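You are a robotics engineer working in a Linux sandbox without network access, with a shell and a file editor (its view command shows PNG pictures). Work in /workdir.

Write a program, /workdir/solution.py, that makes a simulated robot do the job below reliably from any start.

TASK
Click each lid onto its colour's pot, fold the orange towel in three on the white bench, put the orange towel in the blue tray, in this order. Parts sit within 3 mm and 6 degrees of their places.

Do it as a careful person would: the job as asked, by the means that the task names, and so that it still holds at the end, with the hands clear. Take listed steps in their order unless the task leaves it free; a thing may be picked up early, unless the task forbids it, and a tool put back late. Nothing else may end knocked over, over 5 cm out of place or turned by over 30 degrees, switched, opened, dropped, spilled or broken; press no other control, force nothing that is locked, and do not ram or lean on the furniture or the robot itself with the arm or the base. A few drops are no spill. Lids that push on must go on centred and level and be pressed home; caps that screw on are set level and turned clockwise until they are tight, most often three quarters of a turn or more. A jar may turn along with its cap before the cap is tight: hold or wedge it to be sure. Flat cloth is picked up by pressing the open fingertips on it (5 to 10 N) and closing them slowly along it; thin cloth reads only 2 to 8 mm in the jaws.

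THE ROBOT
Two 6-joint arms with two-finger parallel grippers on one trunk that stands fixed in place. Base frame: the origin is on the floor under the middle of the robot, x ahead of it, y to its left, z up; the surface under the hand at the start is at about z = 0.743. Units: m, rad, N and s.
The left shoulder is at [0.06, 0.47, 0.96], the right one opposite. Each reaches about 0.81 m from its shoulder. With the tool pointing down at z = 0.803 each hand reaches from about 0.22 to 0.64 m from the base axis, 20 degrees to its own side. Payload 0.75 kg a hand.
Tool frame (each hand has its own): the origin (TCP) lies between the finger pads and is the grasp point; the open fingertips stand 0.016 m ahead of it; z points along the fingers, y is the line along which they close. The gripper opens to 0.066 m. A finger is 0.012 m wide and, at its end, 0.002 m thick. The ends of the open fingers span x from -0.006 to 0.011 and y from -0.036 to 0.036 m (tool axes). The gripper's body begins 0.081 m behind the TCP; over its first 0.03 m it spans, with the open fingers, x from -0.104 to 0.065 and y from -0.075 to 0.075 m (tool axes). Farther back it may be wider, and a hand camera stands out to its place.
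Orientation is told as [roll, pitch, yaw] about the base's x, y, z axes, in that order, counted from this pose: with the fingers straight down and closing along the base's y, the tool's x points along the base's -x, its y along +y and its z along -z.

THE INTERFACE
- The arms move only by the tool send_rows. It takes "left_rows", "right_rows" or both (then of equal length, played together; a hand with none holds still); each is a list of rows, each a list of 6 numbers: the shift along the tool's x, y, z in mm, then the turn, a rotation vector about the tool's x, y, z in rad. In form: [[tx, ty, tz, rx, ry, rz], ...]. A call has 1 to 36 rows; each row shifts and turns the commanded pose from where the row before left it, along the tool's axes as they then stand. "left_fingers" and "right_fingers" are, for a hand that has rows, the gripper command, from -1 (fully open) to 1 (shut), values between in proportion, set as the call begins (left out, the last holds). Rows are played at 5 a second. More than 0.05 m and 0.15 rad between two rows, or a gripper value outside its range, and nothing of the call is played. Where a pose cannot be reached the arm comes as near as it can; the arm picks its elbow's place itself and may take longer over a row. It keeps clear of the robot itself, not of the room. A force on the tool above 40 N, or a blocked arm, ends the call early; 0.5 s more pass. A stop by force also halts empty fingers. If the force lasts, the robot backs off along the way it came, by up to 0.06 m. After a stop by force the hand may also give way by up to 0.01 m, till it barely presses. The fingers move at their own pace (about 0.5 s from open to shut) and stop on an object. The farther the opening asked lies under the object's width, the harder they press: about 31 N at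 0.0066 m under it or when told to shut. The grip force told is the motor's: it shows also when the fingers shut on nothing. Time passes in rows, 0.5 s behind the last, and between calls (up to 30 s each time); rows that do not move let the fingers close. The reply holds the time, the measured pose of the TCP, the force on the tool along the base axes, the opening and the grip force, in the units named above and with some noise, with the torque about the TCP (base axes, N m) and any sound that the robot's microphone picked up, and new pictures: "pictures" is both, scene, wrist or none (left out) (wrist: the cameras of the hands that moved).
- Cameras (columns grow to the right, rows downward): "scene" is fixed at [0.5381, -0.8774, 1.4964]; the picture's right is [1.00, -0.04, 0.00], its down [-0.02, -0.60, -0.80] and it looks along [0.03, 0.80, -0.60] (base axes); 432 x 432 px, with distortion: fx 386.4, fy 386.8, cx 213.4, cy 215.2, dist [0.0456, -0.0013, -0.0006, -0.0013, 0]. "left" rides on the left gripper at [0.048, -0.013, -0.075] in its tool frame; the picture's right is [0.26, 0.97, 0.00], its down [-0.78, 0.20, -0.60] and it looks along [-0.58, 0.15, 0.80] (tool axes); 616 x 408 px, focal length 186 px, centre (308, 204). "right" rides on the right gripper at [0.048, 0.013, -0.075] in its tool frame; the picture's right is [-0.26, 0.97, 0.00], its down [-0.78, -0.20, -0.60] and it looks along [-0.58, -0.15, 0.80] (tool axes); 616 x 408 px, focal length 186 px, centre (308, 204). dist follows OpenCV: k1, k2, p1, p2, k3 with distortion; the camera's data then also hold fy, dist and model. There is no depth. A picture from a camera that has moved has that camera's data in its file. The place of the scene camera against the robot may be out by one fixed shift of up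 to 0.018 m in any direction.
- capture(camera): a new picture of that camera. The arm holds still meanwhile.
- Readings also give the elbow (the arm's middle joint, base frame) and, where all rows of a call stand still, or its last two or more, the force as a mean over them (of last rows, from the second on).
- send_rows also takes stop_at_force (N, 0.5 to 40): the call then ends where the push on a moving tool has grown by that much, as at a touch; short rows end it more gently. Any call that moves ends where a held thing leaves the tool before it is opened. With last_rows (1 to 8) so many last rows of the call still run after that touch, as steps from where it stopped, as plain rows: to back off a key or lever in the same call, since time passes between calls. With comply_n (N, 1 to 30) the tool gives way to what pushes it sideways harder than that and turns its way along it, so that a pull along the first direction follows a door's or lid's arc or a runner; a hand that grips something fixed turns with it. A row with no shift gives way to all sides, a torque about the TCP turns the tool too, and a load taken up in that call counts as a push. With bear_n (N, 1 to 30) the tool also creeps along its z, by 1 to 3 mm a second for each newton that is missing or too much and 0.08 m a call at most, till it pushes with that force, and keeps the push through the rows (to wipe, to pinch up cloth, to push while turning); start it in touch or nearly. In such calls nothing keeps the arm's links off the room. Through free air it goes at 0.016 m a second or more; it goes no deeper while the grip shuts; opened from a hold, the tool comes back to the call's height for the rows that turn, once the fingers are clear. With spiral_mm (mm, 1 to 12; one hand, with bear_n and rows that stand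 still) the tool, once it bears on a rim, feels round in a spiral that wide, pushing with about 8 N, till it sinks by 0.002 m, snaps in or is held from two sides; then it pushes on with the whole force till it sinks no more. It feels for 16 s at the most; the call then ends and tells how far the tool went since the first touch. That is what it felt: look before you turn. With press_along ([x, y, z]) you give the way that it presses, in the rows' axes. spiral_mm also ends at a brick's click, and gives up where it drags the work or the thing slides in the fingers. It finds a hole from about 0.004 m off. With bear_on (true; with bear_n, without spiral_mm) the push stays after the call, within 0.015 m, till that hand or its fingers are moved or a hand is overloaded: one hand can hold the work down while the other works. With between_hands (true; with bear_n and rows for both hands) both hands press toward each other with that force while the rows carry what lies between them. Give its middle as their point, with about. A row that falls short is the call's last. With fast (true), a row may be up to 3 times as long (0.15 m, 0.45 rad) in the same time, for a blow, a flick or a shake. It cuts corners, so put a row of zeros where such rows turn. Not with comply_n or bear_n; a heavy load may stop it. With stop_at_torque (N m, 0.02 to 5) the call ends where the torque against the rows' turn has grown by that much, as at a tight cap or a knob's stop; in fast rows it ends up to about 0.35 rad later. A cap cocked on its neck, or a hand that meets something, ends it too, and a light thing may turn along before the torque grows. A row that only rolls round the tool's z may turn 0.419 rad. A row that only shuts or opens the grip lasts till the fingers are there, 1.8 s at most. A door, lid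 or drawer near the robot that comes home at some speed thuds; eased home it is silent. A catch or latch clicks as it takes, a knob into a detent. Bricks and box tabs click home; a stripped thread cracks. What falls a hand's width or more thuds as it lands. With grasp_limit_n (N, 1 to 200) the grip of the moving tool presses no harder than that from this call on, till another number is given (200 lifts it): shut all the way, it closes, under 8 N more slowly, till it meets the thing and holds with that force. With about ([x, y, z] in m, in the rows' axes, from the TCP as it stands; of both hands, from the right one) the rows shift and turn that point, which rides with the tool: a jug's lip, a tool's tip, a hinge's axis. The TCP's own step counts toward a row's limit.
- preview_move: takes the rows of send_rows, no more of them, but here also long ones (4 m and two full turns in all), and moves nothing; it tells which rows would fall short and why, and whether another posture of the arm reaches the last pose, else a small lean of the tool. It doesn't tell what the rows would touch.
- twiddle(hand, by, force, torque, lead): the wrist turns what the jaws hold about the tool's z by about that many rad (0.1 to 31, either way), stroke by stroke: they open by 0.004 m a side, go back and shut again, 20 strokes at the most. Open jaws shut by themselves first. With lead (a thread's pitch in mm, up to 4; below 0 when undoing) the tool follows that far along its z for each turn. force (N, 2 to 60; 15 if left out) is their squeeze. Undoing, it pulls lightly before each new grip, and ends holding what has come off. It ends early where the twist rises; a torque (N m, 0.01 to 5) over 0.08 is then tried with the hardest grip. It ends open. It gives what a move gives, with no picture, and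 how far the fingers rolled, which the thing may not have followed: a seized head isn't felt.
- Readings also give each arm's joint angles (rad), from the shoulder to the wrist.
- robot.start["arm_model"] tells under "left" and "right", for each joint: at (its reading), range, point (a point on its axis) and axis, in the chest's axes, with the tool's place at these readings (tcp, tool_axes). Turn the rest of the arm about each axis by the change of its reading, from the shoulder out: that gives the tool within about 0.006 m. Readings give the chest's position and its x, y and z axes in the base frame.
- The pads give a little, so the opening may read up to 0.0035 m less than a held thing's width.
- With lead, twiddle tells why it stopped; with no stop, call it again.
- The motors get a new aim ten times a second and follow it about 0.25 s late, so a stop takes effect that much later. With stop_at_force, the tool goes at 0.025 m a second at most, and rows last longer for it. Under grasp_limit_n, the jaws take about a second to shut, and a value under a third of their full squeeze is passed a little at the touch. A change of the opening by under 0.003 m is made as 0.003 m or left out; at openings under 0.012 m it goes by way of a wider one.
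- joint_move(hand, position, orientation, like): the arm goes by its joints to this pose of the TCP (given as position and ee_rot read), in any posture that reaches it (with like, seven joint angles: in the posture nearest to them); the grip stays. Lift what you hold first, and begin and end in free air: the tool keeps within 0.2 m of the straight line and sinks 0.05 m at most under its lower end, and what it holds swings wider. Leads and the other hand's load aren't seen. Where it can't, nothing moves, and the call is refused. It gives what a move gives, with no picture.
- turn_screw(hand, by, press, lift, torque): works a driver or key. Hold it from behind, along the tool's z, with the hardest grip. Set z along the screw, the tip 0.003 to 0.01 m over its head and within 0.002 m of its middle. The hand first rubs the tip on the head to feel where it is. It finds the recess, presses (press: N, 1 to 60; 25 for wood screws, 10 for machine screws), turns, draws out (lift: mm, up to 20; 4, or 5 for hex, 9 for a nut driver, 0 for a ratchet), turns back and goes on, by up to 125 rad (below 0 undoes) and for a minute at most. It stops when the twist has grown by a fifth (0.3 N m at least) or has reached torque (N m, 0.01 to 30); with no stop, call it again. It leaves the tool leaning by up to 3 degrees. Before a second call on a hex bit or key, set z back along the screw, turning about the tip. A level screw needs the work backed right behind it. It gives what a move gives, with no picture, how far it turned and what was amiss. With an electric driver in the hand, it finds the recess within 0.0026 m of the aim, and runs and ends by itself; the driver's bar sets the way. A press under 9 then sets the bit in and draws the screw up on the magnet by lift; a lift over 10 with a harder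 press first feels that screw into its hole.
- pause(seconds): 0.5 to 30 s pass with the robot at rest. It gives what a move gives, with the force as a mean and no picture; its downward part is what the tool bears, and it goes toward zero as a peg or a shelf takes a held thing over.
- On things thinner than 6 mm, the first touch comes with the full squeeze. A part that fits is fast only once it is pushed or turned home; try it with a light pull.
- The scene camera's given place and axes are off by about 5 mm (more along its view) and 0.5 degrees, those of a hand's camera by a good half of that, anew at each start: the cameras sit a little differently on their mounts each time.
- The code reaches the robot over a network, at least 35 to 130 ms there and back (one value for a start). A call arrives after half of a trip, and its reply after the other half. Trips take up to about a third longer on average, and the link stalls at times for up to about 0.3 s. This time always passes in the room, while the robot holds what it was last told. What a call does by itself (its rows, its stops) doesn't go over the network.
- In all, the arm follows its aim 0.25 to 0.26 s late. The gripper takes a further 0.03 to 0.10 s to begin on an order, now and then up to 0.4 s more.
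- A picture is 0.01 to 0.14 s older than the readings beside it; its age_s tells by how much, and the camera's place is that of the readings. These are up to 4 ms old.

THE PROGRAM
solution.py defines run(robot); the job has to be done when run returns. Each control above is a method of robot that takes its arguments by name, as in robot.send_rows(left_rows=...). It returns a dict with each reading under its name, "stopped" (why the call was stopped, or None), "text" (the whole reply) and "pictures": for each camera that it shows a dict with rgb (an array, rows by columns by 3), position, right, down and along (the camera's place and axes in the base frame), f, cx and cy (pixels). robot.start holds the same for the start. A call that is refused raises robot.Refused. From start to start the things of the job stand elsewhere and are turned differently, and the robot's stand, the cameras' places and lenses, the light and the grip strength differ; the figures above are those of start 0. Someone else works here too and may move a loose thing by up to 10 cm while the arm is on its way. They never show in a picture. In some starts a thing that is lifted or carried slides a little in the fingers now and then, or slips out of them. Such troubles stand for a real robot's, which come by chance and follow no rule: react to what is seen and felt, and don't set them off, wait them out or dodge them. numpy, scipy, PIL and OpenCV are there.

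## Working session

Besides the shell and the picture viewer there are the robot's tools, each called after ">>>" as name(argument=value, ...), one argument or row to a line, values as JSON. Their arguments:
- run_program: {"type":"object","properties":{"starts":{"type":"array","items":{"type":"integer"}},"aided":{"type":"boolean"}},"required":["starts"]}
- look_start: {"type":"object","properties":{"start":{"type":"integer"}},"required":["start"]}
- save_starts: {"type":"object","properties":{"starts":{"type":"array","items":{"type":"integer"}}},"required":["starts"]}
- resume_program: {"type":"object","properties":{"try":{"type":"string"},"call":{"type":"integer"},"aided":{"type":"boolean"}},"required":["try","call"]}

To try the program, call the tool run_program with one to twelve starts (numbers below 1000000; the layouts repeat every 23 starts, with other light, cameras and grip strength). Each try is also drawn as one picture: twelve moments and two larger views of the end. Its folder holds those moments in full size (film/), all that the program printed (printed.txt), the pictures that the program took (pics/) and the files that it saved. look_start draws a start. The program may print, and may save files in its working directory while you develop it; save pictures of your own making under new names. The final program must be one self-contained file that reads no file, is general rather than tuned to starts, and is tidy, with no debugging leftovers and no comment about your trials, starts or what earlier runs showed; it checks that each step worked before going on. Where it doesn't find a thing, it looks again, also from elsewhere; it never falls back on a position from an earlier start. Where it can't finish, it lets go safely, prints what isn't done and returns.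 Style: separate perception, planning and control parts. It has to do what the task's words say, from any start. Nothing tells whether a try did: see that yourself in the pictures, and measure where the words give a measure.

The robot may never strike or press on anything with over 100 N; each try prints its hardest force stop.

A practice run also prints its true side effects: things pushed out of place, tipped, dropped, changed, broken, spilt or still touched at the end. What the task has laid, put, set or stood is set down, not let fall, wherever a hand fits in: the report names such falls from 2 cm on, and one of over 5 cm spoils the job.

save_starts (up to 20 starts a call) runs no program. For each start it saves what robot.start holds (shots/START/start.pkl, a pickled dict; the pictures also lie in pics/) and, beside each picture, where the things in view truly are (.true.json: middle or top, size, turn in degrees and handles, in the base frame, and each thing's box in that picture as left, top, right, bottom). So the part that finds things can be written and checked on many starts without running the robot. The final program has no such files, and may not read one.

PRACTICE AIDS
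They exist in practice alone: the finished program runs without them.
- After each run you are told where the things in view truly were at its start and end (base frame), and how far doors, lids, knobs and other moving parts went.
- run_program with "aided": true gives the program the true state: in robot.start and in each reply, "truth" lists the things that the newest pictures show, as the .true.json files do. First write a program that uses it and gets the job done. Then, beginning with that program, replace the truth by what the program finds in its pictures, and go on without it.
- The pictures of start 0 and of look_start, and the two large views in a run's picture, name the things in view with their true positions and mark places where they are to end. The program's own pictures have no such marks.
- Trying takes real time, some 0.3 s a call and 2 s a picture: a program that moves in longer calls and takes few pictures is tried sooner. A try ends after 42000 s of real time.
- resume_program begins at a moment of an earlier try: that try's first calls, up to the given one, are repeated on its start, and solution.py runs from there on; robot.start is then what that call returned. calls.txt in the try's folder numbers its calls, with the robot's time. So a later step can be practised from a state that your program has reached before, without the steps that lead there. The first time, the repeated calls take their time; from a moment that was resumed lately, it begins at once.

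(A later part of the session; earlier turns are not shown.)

```bash
cd /workdir && cat src/57_cloth_planning.py src/75_hands.py src/90_run.py
```

```text
# ======================================================================================
# Planning: moves with pinched cloth
# ======================================================================================

RELEASE_HEIGHT, SWEEP, OVERHANG = 0.013, 0.05, 0.035
STOW_INSET, STOW_WIDTH, STOW_SWEEP, STOPS_TO_TRAY = 0.02, 0.06, 0.04, 5
SAGS = ((0.1, 0.043), (0.16, 0.088), (0.22, 0.148), (0.3, 0.22))


@dataclass
class Pull:
    """One hand's part in a move: where it pinches, along which heading its jaws close, and where it goes.

    Each row of `way` holds x, y, the height above the bench and how far the hand has turned. The jaws open
    before the last two rows, which stroke the pinched edge out flat and take the hand away.
    """
    point: np.ndarray
    line: float
    way: list
    width: float
    neat: bool = True


@dataclass
class ClothMove:
    """For each hand that takes part, its poses from the pinch on."""
    paths: dict
    width: float

    def following(self, before, after):
        """The same move toward a thing that has gone from one pose to another."""
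        return ClothMove({arm: [after.carry(before.relative(pose)) for pose in poses] for arm, poses in self.paths.items()},
                         self.width)


def stop(place, height, turned=0.0):
    return [*place, height, turned]


def release_way(place, height, sweep, turned=0.0):
    return [stop(place, height, turned), stop(place + sweep, height, turned), stop(place + sweep, height + 0.08, turned)]


def least_leaning(survey, kinematics, poses, opening):
    """Of poses that lean more and more, the first without strain, else the least strained; with its strain."""
    options = []
    for tool in poses:
        options.append((strain(survey, kinematics, tool) + 200 * max(0.004 - finger_clearance(survey, tool, opening), 0), tool))
        if options[-1][0] == 0:
            break
    return cheapest(options)


def pinch_options(survey, kinematics, pull):
    """The best poses for a pinch: for each, its cost, its heading and the tilts allowed from there on."""
    start, pinches = at_height(pull.point, survey.bench_z), []
    for yaw, least_tilt in itertools.product(pull.line + np.radians(np.arange(0, 360, 15)), (0, 24)):
        tilts = np.radians(np.arange(least_tilt, 81, 6))
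        cost, tool = least_leaning(survey, kinematics, (tool_pose(start, yaw, tilt) for tilt in tilts[tilts < 0.75]), pull.width)
        tips = tool.place(FINGERTIP + np.outer([-0.5, 0.5], [0, pull.width, 0]))
        cost += 200 * max(outside(survey.pose("bench"), BENCH_HALF, tips).max() + 0.002, 0)
        cost += (3.0 if pull.neat else 0.6) * wrap(yaw - pull.line - np.pi / 2, np.pi) ** 2 + 0.6 * (1 + tool.axes[2, 2])
        pinches.append((cost + 0.05 * abs(wrap(yaw - heading(start - kinematics.shoulder))), yaw, tilts, tool))
    return sorted(pinches, key=lambda pinch: pinch[0])[:16]


def pull_options(survey, kinematics, pull):
    """The ways in which one arm can make a pull: for each, its cost, its poses and the room that it takes."""
    options = []
    for cost, yaw, tilts, tool in pinch_options(survey, kinematics, pull):
        poses, worst = [tool], 0.0
        for x, y, height, turned in pull.way:
            tip = np.array([x, y, survey.bench_z + height])
            outward = heading(tip - kinematics.shoulder)
            tools = (tool_pose(tip, outward, tilt, yaw + turned - outward) for tilt in tilts)
            burden, tool = least_leaning(survey, kinematics, tools, FULL_OPENING)
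            unwinds = np.abs(kinematics.inverse(*tool) - kinematics.inverse(*poses[-1])).max() > np.pi
            worst = max(worst, 0.5 * burden + 20 * unwinds)
            poses.append(tool)
        passed = [a.toward(b, share) for a, b in zip(poses, poses[1:]) for share in (0, 0.33, 0.67)]
        options.append((cost + worst, poses, np.array([arm_balls(kinematics, pose) for pose in passed])))
    return options


def arm_balls(kinematics, tool):
    """Balls that fill the forearm and the hand: for each, its centre and its radius."""
    elbow, wrist = kinematics.frames(kinematics.inverse(*tool))[1][2:4]
    return np.r_[np.c_[np.linspace(elbow, wrist, 8), np.full(8, 0.04)], np.c_[tool.place(HAND_BALLS[:, :3]), HAND_BALLS[:, 3]]]


def crowding(one, other):
    """Zero where the balls of two arms keep clear of each other all along their paths; more the nearer they come."""
    one, other = one[:, :, None], other[:, None]
    return 100 * max(0.02 - np.min(np.linalg.norm((one - other)[..., :3], axis=-1) - (one + other)[..., 3]), 0)


def plan_pulls(survey, pulls):
    """The cost and the move for one arm's pull, or for the pulls that both make together."""
    plans = []
    for options in itertools.product(*[pull_options(survey, arm.kinematics, pull) for arm, pull in pulls.items()]):
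        costs, paths, balls = zip(*options)
        move = ClothMove(dict(zip(pulls, paths)), max(pull.width for pull in pulls.values()))
        plans.append((sum(costs) + (crowding(*balls) if len(balls) == 2 else 0), move))
    return cheapest(plans)


def room(survey, places):
    """How far places on the bench are from its edges, and how far from tray and block."""
    points = np.insert(places, 2, survey.bench_z, axis=-1)
    gaps = [outside(survey.pose(name), half, points) for name, half, _ in OBSTACLES if name in survey]
    return -outside(survey.pose("bench"), BENCH_HALF, points), np.min(gaps, axis=0)


def plan_site(survey, shoulders, length, width):
    """A rectangle on the bench for the towel: back from the edge, clear of tray and block, near both shoulders."""
    bench = survey.pose("bench")
    edge = rectangle(np.array([length / 2 + 0.02, width / 2]), 10, 0)[0]
    options = []
    for margin, aside in itertools.product(np.arange(0.05, 0.11, 0.01), np.arange(-0.4, 0.4, 0.005)):
        site = Sheet(bench.place([margin + length / 2 - BENCH_HALF[0], aside, 0])[:2], bench.axes[:2, 0], length, width)
        gap = room(survey, site.point(*edge.T[:2]))[1].min()
        reaches = [np.linalg.norm(site.corners(1) - shoulder, axis=1).min() for shoulder in shoulders]
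        cost = sum(max(reach - 0.5, 0) ** 2 + 6 * max(reach - 0.7, 0) for reach in reaches) + 1.5 * abs(margin - 0.07)
        options.append((cost + 0.3 * max(0.08 - gap, 0) + 2 * max(0.055 - gap, 0) + 30 * max(0.02 - gap, 0), site))
    return cheapest(options)[1]


def plan_tray_shift(survey, shoulders):
    """How far the tray has to go sideways, within the bench, for the right arm to reach the site beside it."""
    site = plan_site(survey, shoulders, TOWEL_LENGTH * 2 / 3, TOWEL_WIDTH)
    if distance(site.corners(1)[0], shoulders[0]) < 0.68:
        return 0.0
    walls = survey.pose("bench").local(survey.pose("tray").place(rectangle(TRAY_HALF, 2, 0)[0]))
    free = BENCH_HALF[1] + walls[:, 1].min() - 0.005
    return -free if free > 0.04 else 0.0


def plan_shift(survey, shoulders, towel, points):
    """How far to slide the towel so that it lies free, with two of its points within easy reach, one of each arm."""
    shifts = np.stack(np.meshgrid(*[np.arange(-0.6, 0.6, 0.01)] * 2), -1).reshape(-1, 1, 2)
    cost = np.min([np.sum(np.maximum(np.linalg.norm(points[::sense] + shifts - shoulders, axis=-1) - 0.57, 0) ** 2, 1)
                   for sense in (1, -1)], axis=0)
    for places, wanted in ((points, 0.06), (towel.centre, 0.13)):
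        cost += 2 * np.maximum(wanted - np.min(room(survey, places + shifts), axis=(0, 2)), 0)
    return shifts[np.argmin(cost + 0.02 * np.linalg.norm(shifts[:, 0], axis=1)), 0]


def laying_pulls(hold, site, run_up, sense, sag, fold):
    """Lifts the towel till it hangs and draws it onto the site; with `fold`, the last third is then laid back.

    The run-up begins beyond the bench's edge, which wipes the trailing hem out flat. `sense` tells which of the
    hold's points goes to the site's right. `sag` is the height at which the hands stop drawing, with the length of
    cloth that the curve down from there takes up.
    """
    points, lines = hold.points[::sense], hold.inward[::sense]
    facing = across(points[1] - points[0]) if len(points) == 2 else lines[0]
    turned, farthest = wrap(heading(-site.along) - heading(facing)), hold.drop - sag[1]
    profile = [(-run_up, min(hold.drop + 0.06, 0.48)), (-run_up, hold.drop - 0.015), (farthest, sag[0])]
    if fold:
        profile += [(site.length - 0.013, 0.1), (site.length - 0.06, 0.06)]
        end, height, sweep = TOWEL_LENGTH * 4 / 3 - hold.drop - 0.002, RELEASE_HEIGHT, -SWEEP
    else:
        end, height, sweep = farthest + 0.01, 0.2 * sag[0], 0.0
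    pulls = []
    for point, line, aside in zip(points, lines, np.array([-0.5, 0.5]) * hold.span):
        foot = site.point(-site.length / 2, aside)
        way = [stop(point, 0.09), stop((point + foot) / 2, 0.9 * hold.drop, turned / 2)]
        way += [stop(foot + ahead * site.along, up, turned) for ahead, up in profile]
        way += release_way(foot + end * site.along, height, sweep * site.along, turned)
        pulls.append(Pull(point, heading(line), way, PINCH_WIDTH, hold.clean))
    return pulls


def folding_pulls(towel, sheet):
    """Carries the free hem over onto the first crease, in an arc low enough not to drag the rest along."""
    pulls = []
    for aside in np.array([-1, 1]) * (sheet.width / 2 - CORNER_INSET):
        hem, crease = towel.crossings(sheet, aside)
        point, end = hem + PINCH_INSET * sheet.along, crease - (PINCH_INSET + PINCH_WIDTH - 0.018) * sheet.along
        radius = distance(point, end) / 2
        way = [stop(point + share * (end - point), rise * radius) for share, rise in ((0.1, 0.45), (0.5, 0.88), (0.85, 0.55))]
        way += release_way(end, RELEASE_HEIGHT, SWEEP * sheet.along)
        pulls.append(Pull(point, heading(sheet.along), way, PINCH_WIDTH))
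    return pulls


def shifting_pull(point, end, height):
    """Takes a point of the cloth to another place at the given height, and the rest of it along."""
    forward = unit(end - point)
    way = [stop(point, height), stop(end - 0.5 * height * forward, height)] + release_way(end, 0.025, 0.0)
    return Pull(point, heading(forward), way, PINCH_WIDTH, False)


def stowing_pull(sheet, end, tray, sense):
    """Peels the folded towel up by one open end, turns it as it hangs and lays it along the tray."""
    inward, forward = -end * across(sheet.along), sense * tray.axes[:2, 0]
    point, hanging = sheet.point(0, end * (sheet.width / 2 - STOW_INSET)), TOWEL_WIDTH - STOW_INSET - STOW_WIDTH / 2
    turned = wrap(heading(-forward) - heading(inward))
    foot, aloft = tray.position[:2] - TOWEL_WIDTH / 2 * forward, hanging + TRAY_HEIGHT + 0.03
    way = [stop(point + 0.02 * inward, 0.08), stop(point + 0.12 * inward, 0.22), stop(point + 0.16 * inward, aloft),
           stop((point + foot) / 2, aloft, turned / 2), stop(foot, aloft, turned), stop(foot - 0.012 * forward, hanging + 0.005, turned),
           stop(foot + (hanging - 0.035) * forward, 0.07, turned)]
    way += release_way(foot + hanging * forward, TRAY_FLOOR + RELEASE_HEIGHT + 0.002, STOW_SWEEP * forward, turned)
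    return Pull(point, heading(inward), way, STOW_WIDTH)


# ======================================================================================
# Control: the towel
# ======================================================================================

class ClothHands:
    """Pinches cloth off the bench, carries it and lets go of it, with one hand or with both."""

    PRESS, SPEED = 8.0, 0.14

    def __init__(self, rig):
        self.rig, self.misses = rig, 0

    def perform(self, move):
        """False if the pinch missed."""
        if self.pinch(move):
            self.carry(move)
        return not self.misses

    def pinch(self, move):
        rig, tools = self.rig, {arm: poses[0] for arm, poses in move.paths.items()}
        rig.park(*rig.arms)
        self.misses += 1
        if not rig.travel({arm: tool.raised(0.025) for arm, tool in tools.items()}, opening=move.width):
            return False
        if self.touch_down(tools):
            rig.grip(tools, 0.0)
        for arm in tools:
            arm.push = np.zeros(3)
        rig.move({arm: [tool.raised(0.025)] for arm, tool in tools.items()})
        if all(arm.holds_cloth for arm in tools):
            self.misses = 0
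        else:
            self.let_go({arm: [tool.raised(0.025), tool.raised(0.08)] for arm, tool in tools.items()})
        return not self.misses

    def touch_down(self, tools):
        """Lets the hands sink under a light push till they rest on something; it is firmer after a miss."""
        for arm in tools:
            arm.push = -UP * (self.PRESS + 3 * min(self.misses - 1, 2))
        heights = {arm: 0.017 for arm in tools}
        for _ in range(6):
            if not self.rig.move({arm: [tool.raised(heights[arm] - 0.0006)] for arm, tool in tools.items()}, free=False):
                return False
            before, heights = heights, {arm: max(arm.pose.position[2] - tool.position[2], -0.01) for arm, tool in tools.items()}
            if all(before[arm] - heights[arm] < 0.0015 and before[arm] < 0.017 for arm in tools):
                break
        return True

    def advance(self, move, count):
        """Carries the cloth through the first stops of its way; gives the rest of the move."""
        self.rig.move({arm: poses[1:count + 1] for arm, poses in move.paths.items()}, speed=self.SPEED, free=False)
        return ClothMove({arm: poses[count - 1:] for arm, poses in move.paths.items()}, move.width)

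    def carry(self, move):
        """Sets the cloth down at the end of its way, also if one of two hands loses it."""
        ways = {arm: poses[1:-2] for arm, poses in move.paths.items()}
        for first in (0, -2):
            if not any(arm.holds_cloth for arm in ways):
                break
            if self.rig.move({arm: poses[first:] for arm, poses in ways.items()}, speed=self.SPEED, free=False):
                return self.let_go({arm: poses[-2:] for arm, poses in move.paths.items()})
        self.let_go({arm: [arm.pose, arm.pose.raised(0.03)] for arm in ways})

    def let_go(self, ways):
        self.rig.grip(ways, FULL_OPENING, rest=0)
        self.rig.move({arm: poses[:1] for arm, poses in ways.items()}, speed=0.08, free=False)
        self.rig.move({arm: poses[1:] for arm, poses in ways.items()}, speed=0.08)


class TrayMover:
    """Slides the tray aside where it takes up the part of the bench that both arms reach, and back again."""

    def __init__(self, lookout):
        self.lookout, self.rig, self.survey = lookout, lookout.rig, lookout.survey
        self.moved = np.zeros(3)

    @property
    def displaced(self):
        return abs(self.moved @ self.survey.pose("tray").axes[:, 1]) > 0.015

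    def slide(self, aside):
        """Pushes the tray sideways by so much, with the open fingers against the middle of a long wall."""
        tray = self.lookout.check_tray()
        way = np.sign(aside) * tray.axes[:, 1]
        wall = tray.position - TRAY_HALF[1] * way + UP * TRAY_HEIGHT / 2
        arm = self.rig.nearer(wall)
        first, last = plan_push(self.survey, arm.kinematics, [wall - 0.025 * way, wall + (abs(aside) - 0.002) * way])
        self.rig.park(*self.rig.arms)
        self.rig.travel({arm: first.raised(0.05)}, opening=FULL_OPENING)
        self.rig.go(arm, first, last, speed=0.05, free=False)
        self.rig.go(arm, arm.pose.shifted(-0.012 * way), arm.pose.shifted(0.05 * UP - 0.02 * way))
        self.moved = self.moved + self.lookout.check_tray().position - tray.position

    def slide_back(self):
        for _ in range(3):
            if self.displaced:
                self.slide(-self.moved @ self.survey.pose("tray").axes[:, 1])


class TowelJob:
    """Shakes the towel out, folds it like a letter and lays it in the tray; it looks after every move."""

    MOVES, FEASIBLE = 60, 2.5
    SLACK = {1: 0.019, 2: 0.027}

    def __init__(self, lookout):
        self.lookout, self.rig, self.survey = lookout, lookout.rig, lookout.survey
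        self.hands, self.arms = ClothHands(self.rig), (self.rig.right, self.rig.left)
        self.shoulders = np.array([arm.kinematics.shoulder[:2] for arm in self.arms])
        self.folds, self.redone = 0, {1: 0, 2: 0}
        self.released, self.span_to_beat, self.shifts = None, 0.0, 0

    def run(self):
        tray = TrayMover(self.lookout)
        aside = plan_tray_shift(self.survey, self.shoulders)
        if aside:
            tray.slide(aside)
        try:
            self.fold_and_stow()
        finally:
            tray.slide_back()
        if aside:
            self.fold_and_stow()

    def fold_and_stow(self):
        for _ in range(self.MOVES):
            towel = self.lookout.find_towel(0.003 + 0.004 * self.folds)
            sheet = self.check_folds(towel)
            if not sheet:
                self.spread(towel)
            elif self.folds == 1:
                self.fold(towel, sheet)
            elif towel.lies_in(self.survey.pose("tray")):
                return
            else:
                self.stow(sheet)
        raise Unfinished("the towel could not be laid in the tray" if self.folds == 2 else "the towel could not be folded")

    def check_folds(self, towel):
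        """The towel's rectangle if the folds made so far are neat; otherwise the folding begins anew."""
        if self.folds:
            slack = self.SLACK[self.folds] + 0.002 * min(self.redone[self.folds], 4)
            sheet = towel.folded_sheet(self.folds, self.survey.pose("bench").axes[:2, 0], slack)
            if sheet:
                return sheet
            self.redone[self.folds] += 1
        self.folds = 0
        return None

    def plan(self, pulls):
        """One pull goes to either arm; of two, the one that ends farther right goes to the right arm."""
        if len(pulls) == 1:
            return cheapest(plan_pulls(self.survey, {arm: pulls[0]}) for arm in self.arms)
        return plan_pulls(self.survey, dict(zip(self.arms, sorted(pulls, key=lambda pull: pull.way[-1][1]))))

    def spread(self, towel):
        """One move toward a flat towel. Drawn out by one corner it shows the opposite one, drawn out by those two
        it shows its hems, and drawn out by a hem it lies flat."""
        hems = [hold for hold in towel.hems(0.5 if self.released is None else 0.68) if hold.span > self.span_to_beat]
        tips = towel.tips(towel.centre if self.released is None else self.released)[self.hands.misses // 4:]
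        for holds in (hems, towel.diagonals(), tips) if self.hands.misses < 3 else (tips,):
            hold, move, folds = self.plan_lay(holds)
            if move:
                if self.hands.perform(move):
                    self.folds, self.shifts = folds, 0
                    self.released = np.mean([arm.tip[:2] for arm in move.paths], axis=0)
                    self.span_to_beat = min(hold.span + 0.015, TOWEL_WIDTH - 2 * CORNER_INSET - 0.025) if holds is hems else 0.0
                return
            if holds and self.shifts < 2:
                return self.shift(towel, holds[0].points)
        self.shift(towel, towel.centre[None])

    def plan_lay(self, holds):
        """The first hold that can be laid out, the move and the number of folds that it makes."""
        bench = self.survey.pose("bench")
        choices = [(hold, (0,), sag, 1) for hold in holds if hold.clean and hold.inward[0] @ bench.axes[:2, 0] > 0 for sag in SAGS[:2]]
        for hold in holds:
            choices += [(hold, (1, 3), SAGS[0], 0)] * (len(hold.points) == 1)
            choices += [(hold, (0,), sag, 0) for sag in SAGS if sag[0] < 0.7 * hold.drop]
        for hold, quarters, sag, folds in choices:
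            if quarters == (0,):
                site = plan_site(self.survey, self.shoulders, TOWEL_LENGTH * 2 / 3, max(hold.span + 2 * CORNER_INSET, TOWEL_WIDTH))
                run_up = BENCH_HALF[0] + bench.local(at_height(site.centre, 0))[0] - site.length / 2 + OVERHANG
            else:
                site, run_up = plan_site(self.survey, self.shoulders, 0.15, hold.drop + 0.02), 0.04
            cost, move = cheapest(self.plan(laying_pulls(hold, site.turned(quarter), run_up, sense, sag, folds))
                                  for quarter in quarters for sense in (1, -1)[:len(hold.points)])
            if cost < self.FEASIBLE:
                return hold, move, folds
        return None, None, 0

    def shift(self, towel, wanted):
        """Slides the towel, or lifts it out of the tray, so that the wanted points of it come within easy reach."""
        shift = plan_shift(self.survey, self.shoulders, towel, wanted)
        height = 0.3 if towel.touches(self.survey.pose("tray")) else 0.02
        best = towel.centre + 0.04 * unit(shift)
        points = [towel.inmost(best + offset[:2]) for offset in [np.zeros(2), *circle(0.08, 6)[0]]]
        plans = [self.plan([shifting_pull(point, point + shift + 0.015 * unit(shift), height)]) for point in points]
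        self.hands.perform(cheapest((cost + 5 * distance(point, best), move) for point, (cost, move) in zip(points, plans))[1])
        self.shifts += 1

    def fold(self, towel, sheet):
        cost, move = self.plan(folding_pulls(towel, sheet))
        if cost > self.FEASIBLE or self.hands.misses > 2:
            self.folds = 0
        elif self.hands.perform(move):
            self.folds = 2

    def stow(self, sheet):
        """Lays the folded towel in the tray, with one more look at the tray when the towel hangs above it."""
        tray = self.lookout.check_tray()
        move = cheapest(self.plan([stowing_pull(sheet, end, tray, sense)]) for end in (-1, 1) for sense in (-1, 1))[1]
        if self.hands.pinch(move):
            move = self.hands.advance(move, STOPS_TO_TRAY)
            self.lookout.sight_tray(self.lookout.look())
            moved = span(tray, self.survey.pose("tray")) > 0.015
            self.hands.carry(move.following(tray, self.survey.pose("tray")) if moved else move)


# ======================================================================================
# The job
# ======================================================================================

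def run(robot):
    rig = Rig(robot)
    lookout = Lookout(rig)
    steps = [("click each lid onto its pot", LidJob), ("fold the towel in three and put it in the tray", TowelJob)]
    try:
        lookout.begin()
        while steps:
            steps[0][1](lookout).run()
            steps.pop(0)
    except (Unfinished, robot.Refused) as trouble:
        print(f"Not done: {'; '.join(name for name, _ in steps)} ({trouble}).")
    if rig.has_moved:
        rig.park(*rig.arms)
```

```bash
cd /workdir && cat src/60_control.py src/65_lookout.py src/45_survey.py
```

```text
# ======================================================================================
# Control: the two soft arms
# ======================================================================================

LONGEST_ROW = 0.049


class Arm:
    """One arm: its readings, its last goal and command, and what has been learnt about its errors.

    The joints sag and stick, so a command has to lead the goal by an amount that depends on the posture and
    on the way each joint is turning. `errors` tell how the true pose differs from the read one.
    """

    SAG = np.array([0.0, 0.042, 0.028, 0.06, 0.06, 0.0])
    STICK = np.array([0.003, 0.0, 0.002, 0.002, 0.003, 0.002])
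    STICK_UNDER_LOAD = np.array([0.0, 0.03, 0.027, 0.0, 0.0, 0.0])
    STIFFNESS = np.array([200.0, 265.0, 227.0, 25.0, 55.0, 25.0])

    def __init__(self, name, start):
        self.name = name
        self.kinematics = Kinematics(1 if name == "left" else -1, start["arm_model"][name], start["chest position"])
        self.errors = np.zeros(9)
        self.sense = np.zeros(6)
        self.trim = np.zeros(6)
        self.push = np.zeros(3)
        self.asked, self.load = FULL_OPENING, None
        self.read(start)
        self.goal = self.pose
        self.command = Pose(*self.kinematics.forward(self.joints + 0.7 * self.lead(self.joints)))
        self.lens = mounted_picture(Picture(start["pictures"][name]), self.reading, self.opening)

    def read(self, reply):
        axes = Rotation.from_euler("xyz", reply[self.name + "_ee_rot"]).as_matrix() @ FINGERS_DOWN
        self.reading = Pose(np.array(reply[self.name + "_position"]), axes)
        self.wrist_flipped = reply[self.name + "_joint angles"][5] < 0
        self.force = np.array(reply.get(self.name + "_mean force", reply[self.name + "_force"]))
        self.opening = reply[self.name + "_opening"]

    @property
    def pose(self):
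        """Where the tool truly is, as far as the calibration tells."""
        return self.kinematics.true_pose(self.reading, self.errors)

    @property
    def joints(self):
        return self.kinematics.inverse(*self.pose)

    @property
    def tip(self):
        return self.pose.place(FINGERTIP)

    @property
    def holds_lid(self):
        return self.asked < 0.042 < self.opening < 0.056

    @property
    def holds_cloth(self):
        return self.asked < 0.0006 < self.opening

    def recalibrate(self, errors):
        reading = self.kinematics.reading_at(self.kinematics.inverse(*self.goal), self.errors)
        self.goal, self.errors = self.kinematics.true_pose(reading, errors), errors

    def lead(self, joints):
        axes, points, tcp, tool = self.kinematics.frames(joints)
        lever = -np.cross(axes, points[3] + tool @ [0.02, 0, 0.07] - points)[:, 2]
        stick = self.sense * (self.STICK + self.STICK_UNDER_LOAD * np.abs(lever))
        press = np.cross(axes, tcp + tool @ FINGERTIP - points) @ self.push / self.STIFFNESS
        return stick - self.SAG * lever + press + self.trim

    def row_to(self, goal):
        """The row that takes the command on to where it holds the tool at the next goal."""
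        joints = self.kinematics.inverse(*goal)
        self.sense = np.clip(self.sense + wrap(joints - self.kinematics.inverse(*self.goal)) / 0.0008, -1, 1)
        wanted = self.kinematics.reading_at(self.kinematics.within_reach(joints + self.lead(joints)), self.errors)
        command = self.command.toward(wanted, min(1.0, LONGEST_ROW / span(self.command, wanted)))
        step = self.command.relative(command)
        self.goal, self.command = goal, command
        return [float(v) for v in np.r_[1000 * step.position, turn_vector(step.axes)]]

    def resync(self):
        """In free air, after the robot has shifted the command by itself: the command is what holds the arm here."""
        self.goal = self.pose
        self.command = self.kinematics.reading_at(self.joints + self.lead(self.joints), self.errors)

    def learn(self):
        """After a move through free air: a part of what each joint fell short is added to its lead."""
        short = wrap(self.kinematics.within_reach(self.kinematics.inverse(*self.goal)) - self.joints)
        if np.abs(short).max() > 0.04:
            self.resync()
        else:
            self.trim = np.clip(0.9 * self.trim + 0.45 * np.clip(short, -0.012, 0.012), -0.015, 0.015)
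            self.sense = np.clip(self.sense + short * (self.STICK_UNDER_LOAD == 0) / 0.005, -1, 1)


class Rig:
    """Moves the arms along paths, works the fingers and takes calibrated pictures."""

    def __init__(self, robot):
        self.robot = robot
        self.left, self.right = Arm("left", robot.start), Arm("right", robot.start)
        self.arms = (self.left, self.right)
        self.survey = Survey()
        for arm in self.arms:
            self.survey.add_arm(arm.name, arm.kinematics)
        self.scene_white, self.clicks, self.has_moved = None, 0, False

    def other(self, arm):
        return self.right if arm is self.left else self.left

    def nearer(self, place):
        return min(self.arms, key=lambda arm: distance(arm.kinematics.shoulder[:2], place[:2]))

    def move(self, paths, speed=0.19, opening=None, rest=0, free=True, **options):
        """Takes each arm through its poses, all in step and easing in and out. False if it was stopped."""
        goals = timed_goals({arm: [arm.goal] + list(poses) for arm, poses in paths.items()}, speed)
        if opening is not None:
            for arm in paths:
                options[arm.name + "_fingers"], arm.asked = 1 - 2 * opening / FULL_OPENING, opening
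        count = len(next(iter(goals.values())))
        for first in range(0, count + rest, 36):
            steps = np.minimum(np.arange(first, min(first + 36, count + rest)), count - 1)
            rows = {arm.name + "_rows": [arm.row_to(poses[k]) for k in steps] for arm, poses in goals.items()}
            reply = self.robot.send_rows(**rows, **options)
            self.clicks, self.has_moved = self.clicks + reply["text"].count("snap"), True
            for arm in self.arms:
                arm.read(reply)
            if reply["stopped"]:
                for arm in paths:
                    arm.goal, arm.command = arm.pose, arm.reading
                return False
            if "out of reach" in reply["text"]:
                for arm in paths:
                    arm.resync()
                return False
        if free:
            for arm in paths:
                arm.learn()
        return True

    def go(self, arm, *poses, **options):
        return self.move({arm: poses}, **options)

    def settle(self, arm, goal, tolerance=0.001):
        """Comes down on a pose in free air by ever shorter steps, till the hand is in line with it."""
        sideways = unit(np.cross(UP, goal.position - arm.kinematics.shoulder))
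        for height in (0.014, 0.005, 0.002, 0.001, 0.0, 0.0):
            self.go(arm, goal.raised(height))
            if height < 0.003 and abs((arm.pose.position - goal.position) @ sideways) < tolerance:
                break

    def grip(self, arms, opening, rest=1, **options):
        return self.move({arm: [arm.goal] for arm in arms}, opening=opening, rest=rest, free=False, **options)

    def travel(self, goals, height=0.1, **options):
        """Takes hands to their goals by way of a height above the bench that clears all that lies there."""
        floor = self.survey.bench_z + height
        for arm in goals:
            if arm.wrist_flipped:
                self.recover(arm)
        return self.move({arm: swing(arm.kinematics, arm.goal, goal, floor) for arm, goal in goals.items()}, **options)

    def park(self, *arms):
        poses = {arm: parking_pose(self.survey, arm.kinematics) for arm in arms}
        away = {arm: pose for arm, pose in poses.items() if span(arm.goal, pose) > 0.04}
        if away and not self.travel(away):
            for arm in away:
                self.recover(arm)

    def recover(self, arm):
        """Takes an arm that is stuck, or whose wrist has gone through its straight posture, to its parking place."""
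        self.go(arm, arm.pose.raised(max(self.survey.bench_z + 0.18 - arm.tip[2], 0)))
        tool = parking_pose(self.survey, arm.kinematics)
        try:
            arm.read(self.robot.joint_move(
                hand=arm.name, position=tool.position.tolist(), like=np.insert(arm.kinematics.inverse(*tool), 2, 0).tolist(),
                orientation=Rotation.from_matrix(tool.axes @ FINGERS_DOWN).as_euler("xyz").tolist()))
        except self.robot.Refused:
            return
        arm.resync()

    def scene_picture(self):
        picture = Picture(self.robot.capture(camera="scene")["pictures"]["scene"], self.scene_white)
        self.scene_white = picture.white if self.scene_white is None else self.scene_white
        told = Pose(picture.position, picture.axes)
        picture.camera = "scene"
        picture.mounting = lambda error: Pose(told.position + error[:3], turn(error[3:]) @ told.axes)
        self.survey.aim(picture)
        return picture

    def hand_picture(self, arm):
        picture = Picture(self.robot.capture(camera=arm.name)["pictures"][arm.name], arm.lens.white)
        picture.camera, reading = arm.name, arm.reading
        picture.mounting = lambda errors: arm.kinematics.true_pose(reading, errors).carry(arm.lens)
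        self.survey.aim(picture)
        return picture.hiding(finger_mask(picture, arm.pose, arm.opening))

    def sight(self, name, picture, fit):
        """Hands a fit to the survey, and what it teaches about the joints to the arms."""
        if fit:
            self.survey.sight(name, picture, fit, loose=name != "bench")
            for arm in self.arms:
                arm.recalibrate(self.survey[arm.name])
        return fit


def timed_goals(paths, speed):
    """Samples paths with equally many poses at five goals a second, with a gentle start and end."""
    lengths = np.max([[span(a, b) for a, b in zip(poses, poses[1:])] for poses in paths.values()], axis=0)
    marks = np.r_[0, np.cumsum(lengths)]
    for count in itertools.count(1):
        k = np.arange(count)
        steps = np.minimum(np.minimum(0.015 * (k + 1), 0.003 * 2.6 ** np.minimum(k[::-1], 9)), speed / 5)
        if steps.sum() >= marks[-1]:
            break
    where = np.interp(np.cumsum(steps) / steps.sum() * marks[-1], marks, np.arange(len(marks)))
    legs = np.minimum(where.astype(int), len(lengths) - 1)
    return {arm: [poses[k].toward(poses[k + 1], w - k) for k, w in zip(legs, where)] for arm, poses in paths.items()}


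# ======================================================================================
# Control: looking about
# ======================================================================================

class Unfinished(Exception):
    """A step of the job can't be done."""


class Lookout:
    """Takes the cameras to where they are needed and keeps the survey up to date."""

    def __init__(self, rig):
        self.rig, self.survey = rig, rig.survey

    def begin(self):
        """Finds the bench and the tray, and by their edges the errors of all three cameras."""
        self.look(doubt=0.05)
        if "bench" in self.survey and abs(self.survey["bench"][2]) > 0.5:
            raise Unfinished("the bench stands too much askew for both arms to work on it")
        self.rig.park(*self.rig.arms)
        for arm in self.rig.arms:
            self.look(arm, doubt=0.07)
        if "bench" not in self.survey:
            raise Unfinished("the white bench was not found")
        self.find_tray()

    def look(self, arm=None, doubt=0.025):
        picture = self.rig.hand_picture(arm) if arm else self.rig.scene_picture()
        if arm and arm.holds_lid:
            picture = picture.hiding(lid_mask(picture, arm.pose.carry(arm.load), 0.004))
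        guess = self.survey.pose("bench") if "bench" in self.survey else spot_bench(picture)
        self.rig.sight("bench", picture, guess and fit_bench(picture, guess, doubt))
        return picture

    def look_at(self, arm, points):
        """Takes a hand to where its camera sees all the points, and looks."""
        self.rig.park(self.rig.other(arm))
        lens = arm.lens.hiding(lid_mask(arm.lens, arm.load, 0.004)) if arm.holds_lid else arm.lens
        self.rig.travel({arm: plan_view(self.survey, arm.kinematics, lens, points)},
                        opening=None if arm.holds_lid else FULL_OPENING)
        return self.look(arm)

    def look_around(self, arm, place, radius):
        return self.look_at(arm, at_height(place, self.survey.bench_z) + circle(radius, 24)[0])

    def pictures(self, arm):
        """Pictures for a search: from the cameras where they are, then from elsewhere with one hand."""
        for camera in (arm, None, self.rig.other(arm)):
            yield self.look(camera)
        for ahead, aside in ((0.3, -0.3), (0.33, 0.05), (0.6, 0.0), (0.58, -0.3), (0.4, 0.25)):
            yield self.look_around(arm, arm.kinematics.shoulder + [ahead, aside * arm.kinematics.side, 0], 0.15)
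        yield self.look()

    def find_tray(self):
        for picture in self.pictures(self.rig.right):
            if self.sight_tray(picture) and self.sight_tray(self.look_into_tray()):
                return
        raise Unfinished("the blue tray was not found")

    def check_tray(self):
        """The tray's pose by a fresh look from near by."""
        if not self.sight_tray(self.look_into_tray()):
            self.find_tray()
        return self.survey.pose("tray")

    def look_into_tray(self):
        return self.look_at(self.rig.right, self.survey.pose("tray").place(rectangle(TRAY_HALF + 0.02, 6, 0)[0]))

    def sight_tray(self, picture):
        guess = spot_tray(picture, self.survey.bench_z)
        return self.rig.sight("tray", picture, guess and fit_tray(picture, guess, 0.03))

    def find_towel(self, height):
        """The whole towel, seen from near by; its edges lie at about this height."""
        self.rig.park(*self.rig.arms)
        overview = self.look()
        self.sight_tray(overview)
        for picture in itertools.chain([overview], *map(self.pictures, self.rig.arms)):
            towel = see_towel(picture, self.survey.pose("bench"), height)
            for margin in (0.03, 0.05, 0.08):
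                if towel and not (towel.whole and margin > 0.03):
                    picture = self.look_at(self.rig.nearer(towel.centre), towel.surround(margin))
                    towel = see_towel(picture, self.survey.pose("bench"), height)
            if towel:
                return towel
        raise Unfinished("the orange towel was not found")


# ======================================================================================
# Perception: what all sightings say together
# ======================================================================================

class Survey:
    """One Kalman filter over the bench's height, the places of the rigid things and the cameras' errors."""

    ARM_ERROR = [0.025, 0.008, 0.008, 0.07, 0.05, 0.06, 0.012, 0.007, 0.006]

    def __init__(self):
        self.slots, self.mean, self.covariance = {}, np.zeros(0), np.zeros((0, 0))
        self.assume("height", [NOMINAL_BENCH_Z], [0.01])
        self.assume("scene", np.zeros(6), [0.012] * 3 + [0.008] * 3)

    def __contains__(self, name):
        return name in self.slots

    def __getitem__(self, name):
        return self.mean[self.slots[name]]

    @property
    def bench_z(self):
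        return float(self["height"][0])

    def pose(self, name):
        return Pose(at_height(self[name], self.bench_z), turn_z(self[name][2]))

    def assume(self, name, mean, spread):
        """Begins an entry afresh."""
        if name not in self:
            self.slots[name] = len(self.mean) + np.arange(len(mean))
            self.mean, self.covariance = np.r_[self.mean, mean], block_diag(self.covariance, np.eye(len(mean)))
        slots = self.slots[name]
        self.mean[slots] = mean
        self.covariance[slots] = self.covariance[:, slots] = 0
        self.covariance[slots, slots] = np.square(spread)

    def update(self, names, misfit, noise, limit=np.inf):
        """Draws the named entries toward a misfit of zero; False if the misfit is too large to be true."""
        slots = np.concatenate([self.slots[name] for name in names])
        miss = misfit(self.mean[slots])
        slope = np.zeros((len(miss), len(self.mean)))
        slope[:, slots] = derivative(misfit, self.mean[slots])
        weight = np.linalg.inv(slope @ self.covariance @ slope.T + noise)
        surprise = np.sqrt(miss @ weight @ miss)
        if surprise > limit:
            return False
        gain = self.covariance @ slope.T @ weight / max(1.0, surprise / 3) ** 2
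        self.mean = self.mean - gain @ miss
        self.covariance = self.covariance - gain @ slope @ self.covariance
        return True

    def add_arm(self, name, kinematics):
        """An arm's joints are off by degrees, but such that its fingertips are off by millimetres only."""
        self.assume(name, np.zeros(9), self.ARM_ERROR)
        place = at_height(kinematics.shoulder + [0.45, 0, 0], NOMINAL_BENCH_Z + 0.05)
        slope = kinematics.jacobian(kinematics.inverse(place, FINGERS_DOWN))[:3]
        self.update([name], lambda errors: slope @ errors[:6] + errors[6:], np.eye(3) * 0.005 ** 2)

    def aim(self, picture):
        picture.position, picture.axes = picture.mounting(self[picture.camera])

    def sight(self, name, picture, fit, loose=True):
        """Takes in a thing's fitted pose. A loose thing may have been nudged, or moved right away."""
        seen = Pose(picture.position, picture.axes).relative(fit)

        def misfit(values):
            pose = picture.mounting(values[4:]).carry(seen)
            return np.r_[pose.position - at_height(values, values[3]), turn_vector(pose.axes @ turn_z(-values[2]))]

        place = np.r_[fit.position[:2], heading(fit.axes[:, 0])]
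        noise = 4 * fit.covariance + np.diag(np.square([0.0012] * 3 + [0.005] * 3))
        names = [name, "height", picture.camera]
        if name in self and loose:
            self.covariance[self.slots[name], self.slots[name]] += np.square([0.003, 0.003, 0.015])
        if name not in self or not self.update(names, misfit, noise, 6.0) and loose:
            self.assume(name, place, [0.1, 0.1, 0.5])
            self.update(names, misfit, noise, 6.0)
        self.aim(picture)
        fit.position, fit.axes = Pose(picture.position, picture.axes).carry(seen)


def derivative(function, values, step=1e-5):
    here = function(values)
    return np.column_stack([(function(values + step * e) - here) / step for e in np.eye(len(values))])
```

```bash
cd /workdir && cat dev/lib.py dev/trace.py dev/towel_trace.py dev/tw.py dev/ed.py dev/t_seq.py; ls runs/027_start114 | head; ls runs/027_start114/pics | wc -l
```

```text
import glob,pickle,json,sys
sys.path.insert(0,'/workdir/dev')
from mont import mont
for f in sorted(glob.glob('/workdir/src/*.py')): exec(compile(open(f).read(),f,'exec'))
np.set_printoptions(suppress=True,precision=3,linewidth=170)
def shot(s):
    d=pickle.load(open(f'/workdir/shots/{s}/start.pkl','rb'));T={}
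    for cam in ['scene','left','right']:
        for t in json.load(open(f'/workdir/shots/{s}/pics/000_{cam}.true.json'))['things']: T.setdefault(t['name'],{}).update(t)
    return d,T
def bgr(c,g=200): return np.ascontiguousarray(np.clip(c[...,::-1]*g,0,255).astype(np.uint8))
def load(d):
    o=[];f=open(d+'/data.pkl','rb')
    while 1:
        try:o.append(pickle.load(f))
        except EOFError:return o
def pic(e):
    P=Picture(e['pic'],e['pic']['white']);P.hidden=np.unpackbits(e['pic']['hidden']).reshape(P.hidden.shape).astype(np.float32);return P
def truth(e):
    T={}
    for t in e['truth'] or []: T.setdefault(t['name'],{}).update(t)
    return T
def draw(P,shape,f,im=None,col=(0,255,0),k=1):
    im=cv2.resize(bgr(P.colour),None,fx=k,fy=k,interpolation=cv2.INTER_CUBIC) if im is None else im
    for c in shape(f.local(P.position)):
        for p in (P.project(f.place(c.points))+.5)*k-.5:
            if abs(p).max()<5000: cv2.circle(im,tuple((p*16).round().astype(int).tolist()),14,col,-1,cv2.LINE_AA,4)
    return im
def crop(im,c,r):
    c=np.round(c).astype(int); im=cv2.copyMakeBorder(im,2000,2000,2000,2000,cv2.BORDER_CONSTANT); c=np.clip(c,-1000,2500)+2000
    return im[c[1]-r:c[1]+r,c[0]-r:c[0]+r].copy()
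def towel_image(t,size=300,tr=None,label='',half=None):
    V=t.view;half=half or np.abs(t.outline-t.centre).max()+.02;k=size/(2*half)
    g=np.stack(np.meshgrid(*[np.arange(size)]*2),-1)/k+t.centre-half;im=bgr(V.at(V.colour,g))
    px=lambda p:tuple(((np.asarray(p)[:2]-t.centre+half)*k).round().astype(int).tolist())
    for p in t.outline: cv2.circle(im,px(p),0,(0,0,0),-1)
    for p in tr or []: cv2.circle(im,px(p),2,(255,0,0),-1)
    cv2.putText(im,label,(2,11),0,.38,(0,0,0));return im,px
def sheet_of(ims,cols):
    ims=ims+[ims[0]*0]*(-len(ims)%cols);cv2.imwrite('/workdir/view/a.jpg',np.vstack([np.hstack(ims[i:i+cols]) for i in range(0,len(ims),cols)]))
import os
SHOTS=sorted(int(s) for s in os.listdir('/workdir/shots'))
def true_tray(T):
    t=T['blue tray'];c=t.get('centre') or t['top'];return Pose(at_height(c,t['foot_top_z'][0] if 'foot_top_z' in t else t['top'][2]-.004),turn_z(wrap(np.radians(t['yaw']+90),np.pi)))
def true_bench(T):
    t=true_tray(T);return Pose(t.place([.12,.37,0]),t.axes)
def looks(runs):
    "each towel look with its last hand picture"
    for d in sorted(sum([glob.glob('/workdir/runs/%s_start*'%r) for r in runs.split(',')],[])):
        last=None
        for e in load(d):
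            if e['kind']=='pic' and e['cam']!='scene': last=e
            if e['kind']=='towel':
                t=Pose(at_height(e['tray'],e['z']),turn_z(e['tray'][2]));b=Pose(at_height(e['bench'],e['z']),turn_z(e['bench'][2])) if 'bench' in e else Pose(t.place([.12,.37,0]),t.axes)
                yield d.split('start')[1]+'#%d'%e['n'],e,last,b
# ---- development only ----
import pickle
np.set_printoptions(suppress=True,precision=4,linewidth=200)
class Tap:
    "records calls; TAP.say writes to log.txt"
    def __init__(s,robot):
        s.r=robot; s.start=robot.start; s.Refused=robot.Refused; s.last=robot.start; s.n=0; s.f=open('log.txt','w'); s.data=[]; s.t=0; s.pk=open('data.pkl','wb')
        globals()['TAP']=s
    def __getattr__(s,k):
        def call(**kw):
            r=getattr(s.r,k)(**kw); s.n+=1; s.last=r; s.t=r.get('time',s.t)
            if r['stopped']: s.say('STOPPED',r['stopped'])
            for l in r['text'].split('\n'):
                if not l.startswith(('left_','right_','time','chest','left joints','right joints','taken','stopped','stops so far')): s.say('TEXT',l[:200])
            return r
        return call
    def say(s,*a): print('#%d %.0fs'%(s.n,s.t),*a,file=s.f,flush=True)
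    def keep(s,**kw): pickle.dump(dict(kw,n=s.n),s.pk); s.pk.flush()
    def T(s,n):
        o={}
        for t in s.last.get('truth',[]):
            if t['name']==n:o.update(t)
        return o
def picdata(P): return dict(rgb=P.rgb.astype(np.uint8),position=P.position,right=P.axes[:,0],down=P.axes[:,1],along=P.axes[:,2],f=P.focal[0],fy=P.focal[1],cx=P.centre[0]+.5,cy=P.centre[1]+.5,dist=P.dist,white=P.white,hidden=np.packbits(P.hidden>0))
_hp=Rig.hand_picture;_sp=Rig.scene_picture
def hp(s,arm):
    P=_hp(s,arm); TAP.keep(kind='pic',cam=arm.name,pic=picdata(P),joints=arm.joints,pose=tuple(arm.pose),opening=arm.opening,truth=TAP.last.get('truth')); return P
def sp(s):
    P=_sp(s); TAP.keep(kind='pic',cam='scene',pic=picdata(P),truth=TAP.last.get('truth')); return P
Rig.hand_picture=hp;Rig.scene_picture=sp
def brief(x):
    if isinstance(x,Fit): return 'Fit%s %s %s'%(x.position.round(4),np.degrees(turn_vector(x.axes)).round(1),x.support)
    if isinstance(x,Pose): return 'Pose%s'%x.position.round(3)
    if isinstance(x,Arm): return x.name
    if isinstance(x,Picture): return 'pic:'+str(x.camera)
    if isinstance(x,np.ndarray): return str(x.round(3).tolist()) if x.size<13 else 'arr%s'%(x.shape,)
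    if isinstance(x,(float,np.floating)): return '%.3f'%x
    if isinstance(x,(list,tuple)): return '('+', '.join(map(brief,x[:8]))+')'
    if isinstance(x,dict): return '{'+', '.join(brief(k)+':'+brief(v) for k,v in x.items())+'}'
    if hasattr(x,'__dataclass_fields__'): return type(x).__name__+brief(list(vars(x).values()))
    return str(x)[:40]
def spy(owner,*names,pre=True):
    for n in names:
        f=globals()[n] if owner is None else getattr(owner,n)
        def g(*a,_f=f,_n=n,**k):
            if pre: TAP.say('>',_n,*[brief(x) for x in a[(owner is not None):]])
            r=_f(*a,**k)
            if r is not None or not pre: TAP.say('<',_n,brief(r))
            return r
        if owner is None: globals()[n]=g
        else: setattr(owner,n,g)
import os
START=int(os.getcwd().split('start')[-1].split('_')[0]) if 'start' in os.getcwd() else 0
def _plain(v):
    if isinstance(v,Picture): return ('Picture',{k:x for k,x in vars(v).items() if k!='mounting'})
    return ('Pose',v.position,v.axes) if isinstance(v,Pose) else v
def _rich(v):
    if isinstance(v,tuple) and v[0]=='Pose': return Pose(*v[1:])
    if isinstance(v,tuple) and v[0]=='Picture':
        p=Picture.__new__(Picture);vars(p).update(v[1]);return p
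    return v
def checkpoint(rig,tag):
    st=dict(survey=vars(rig.survey),white=rig.scene_white,arms=[{k:_plain(v) for k,v in vars(a).items() if k!='kinematics'} for a in rig.arms],start={k:v for k,v in TAP.start.items() if k!='pictures'})
    pickle.dump(st,open('state%d.pkl'%TAP.n,'wb'));TAP.say('CHECKPOINT',tag)
def restore(robot,path):
    st=pickle.load(open(path,'rb'));robot.start=st['start'];robot.n=int(path.split('state')[-1][:-4]);rig=Rig(robot);vars(rig.survey).update(st['survey']);rig.scene_white=st['white']
    for a,d in zip(rig.arms,st['arms']): vars(a).update({k:_rich(v) for k,v in d.items()})
    return rig
OP={'op':'start','par':{}}
_init=TowelJob.__init__
def _i(s,*a): _init(s,*a);globals()['JOB']=s
TowelJob.__init__=_i
_find=Lookout.find_towel
def find(lo,h):
    t=_find(lo,h);s=JOB;T=TAP.T('orange towel');z=s.survey.bench_z;u=s.survey.pose('bench').axes[:2,0];sh=t.sheet(u)
    if s.folds==2 and sh.length>sh.width: sh=t.sheet(across(u))
    C=np.array(T['own_corners']) if T else np.zeros((0,3))
    loc=np.c_[(C[:,:2]-sh.centre)@np.c_[sh.along,across(sh.along)],C[:,2]-z]
    TAP.say('SEE',OP['op'],OP['par'],'folds',s.folds,'%dx%d r%d'%(sh.length*1000,sh.width*1000,t.raggedness(sh)*1000),'whole',t.whole,T.get('lies_open'),'top',T and round((T['top_z']-z)*1000),str((loc*1000).round().astype(int).tolist()).replace(' ',''))
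    TAP.keep(kind='towel',cam='',op=OP['op'],par=dict(OP['par']),folds=s.folds,colour=(np.clip(t.view.colour*200,0,255)).astype(np.uint8),low=t.view.low,cell=t.view.cell,outline=t.outline,centre=t.centre,sheet=vars(sh),rag=t.raggedness(sh),C=C,loc=loc,T=T,z=z,u=u,tray=s.survey['tray'].copy(),bench=s.survey['bench'].copy())
    OP.update(op='none',par={});return t
Lookout.find_towel=find
_pinch=ClothHands.pinch
def pinch(s,m):
    TAP.keep(kind='pinch',cam='',tools=[tuple(p[0]) for p in m.paths.values()],width=m.width)
    ok=_pinch(s,m);OP['par']['held']=[round(a.opening*1000,1) for a in m.paths] if ok else 0
    OP['par']['tilt']=[round(np.degrees(np.arccos(min(1,-p[0].axes[2,2])))) for p in m.paths.values()];TAP.say('PINCH',ok,[(a.name[0],a.opening,round(np.degrees(np.arccos(min(1,-p[0].axes[2,2]))))) for a,p in m.paths.items()]);return ok
ClothHands.pinch=pinch
_lg=ClothHands.let_go
def let_go(s,w):
    OP['par'].setdefault('op',[a.opening*1000 for a in w]);OP['par']['z']=[round((a.tip[2]-s.rig.survey.bench_z)*1000) for a in w];TAP.say('LETGO',[(a.name[0],a.opening,round((a.tip[2]-s.rig.survey.bench_z)*1000),a.force.round().tolist()) for a in w]);return _lg(s,w)
ClothHands.let_go=let_go
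spy(LidJob,'draw_block_near','push_block_back','put_back','cap','press','find_block');spy(LidJob,'grasp','hook',pre=False);spy(Rig,'recover');spy(TrayMover,'slide');spy(ClothHands,'advance',pre=False);spy(ClothMove,'following');spy(Lookout,'sight_tray',pre=False)
RNG=np.random.default_rng(START);VARY={}
for _n in('spread','shift','fold','stow'):
    def _g(s,*a,_f=getattr(TowelJob,_n),_n=_n):
        OP['op']=_n
        for k,v in VARY.get(_n,{}).items(): globals()[k]=OP['par'][k]=float(RNG.choice(v))
        return _f(s,*a)
    setattr(TowelJob,_n,_g)
_pl=TowelJob.plan_lay
def plan_lay(s,holds):
    r=_pl(s,holds)
    if holds:
        h=holds[0];k='cone' if len(h.points)==1 else 'diag' if h.span>.3 else 'LAY' if r[2] else 'hem';TAP.say('PLAN',k,len(holds),bool(r[1]),h.points.round(3).tolist(),round(h.span,3))
        if r[1]: OP['op']=k
    return r
TowelJob.plan_lay=plan_lay
_run=run
def run(robot):
    _run(Tap(robot));TAP.say('END')
"tw.py run cell cols [starts]: top views of every towel look"
from lib import *
run,size,cols=sys.argv[1],int(sys.argv[2]),int(sys.argv[3]);ims=[];sel=[a for a in sys.argv[4:] if a.isdigit()];ops=[a for a in sys.argv[4:] if not a.isdigit()]
for d in sorted(glob.glob('../runs/%s_start*'%run),key=lambda d:int(d.split('start')[1].split('_')[0])):
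    s=d.split('start')[1].split('_')[0]
    if sel and s not in sel: continue
    for e in load(d):
        if e['kind']=='towel':
            half=.2 if not ops else .17;k=size/2/half;c=e['centre'];g=(np.stack(np.meshgrid(*[np.arange(size)]*2),-1)/k+c-half-e['low'])/e['cell']
            im=np.ascontiguousarray(sample(e['colour'],g)[...,::-1]);px=lambda p:tuple(((np.asarray(p)[:2]-c+half)*k).round().astype(int).tolist())
            for p in e['C']: cv2.circle(im,px(p),1,(255,0,0),-1)
            cv2.rectangle(im,(0,0),(size,11),(0,0,0),-1);sh=e['sheet']
            cv2.putText(im,'%s#%d %s %dx%d r%d'%(s,e['n'],e['op'][:2],sh['length']*1000,sh['width']*1000,e['rag']*1000),(1,9),0,.33,(0,255,255) if e['op']=='start' else (255,255,255))
            if not ops or e['op'] in ops: ims.append(im)
        if e['kind']=='pinch' and not ops:
            for t in e['tools']: cv2.line(im,*[px(Pose(*t).place(FINGERTIP+[0,y*e['width']/2,0])) for y in(-1,1)],(0,150,0))
sheet_of(ims,cols)
def sub(f,a,b,n=1):
    f='/workdir/src/'+f if not f.startswith('/') else f
    import glob; f=glob.glob(f+'*')[0]
    s=open(f).read(); assert s.count(a)>=1 and (n==0 or s.count(a)==n),(f,a[:60],s.count(a)); open(f,'w').write(s.replace(a,b))
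def cut(f,a,b,new):
    "replace from marker a up to (not including) marker b"
    import glob; f=glob.glob('/workdir/src/'+f+'*')[0]
    s=open(f).read(); i=s.index(a); j=s.index(b,i+1) if b else len(s); open(f,'w').write(s[:i]+new+s[j:])
from lib import *
import collections
c=collections.defaultdict(list)
for d in sorted(sum([glob.glob('../runs/%s_start*'%r) for r in sys.argv[1].split(',')],[])):
    ops=[e['op'][:2]+('xy'[int(e['par'].get('CONE',0))] if e['op']=='cone' else '')+('' if e['par'].get('held',1) else '0') for e in load(d) if e['kind']=='towel']
    print(d.split('start')[1],' '.join(ops))
    if d.endswith(('45','68')): continue
    for i,o in enumerate(ops):
        if 'LA' in ops[i+1:]: c[o].append(ops[i+1:].index('LA'))
for k,v in c.items(): print(k,len(v),np.mean(v).round(1))
calls.txt
data.pkl
film
film.png
log.txt
pics
printed.txt
solution.py
202
```

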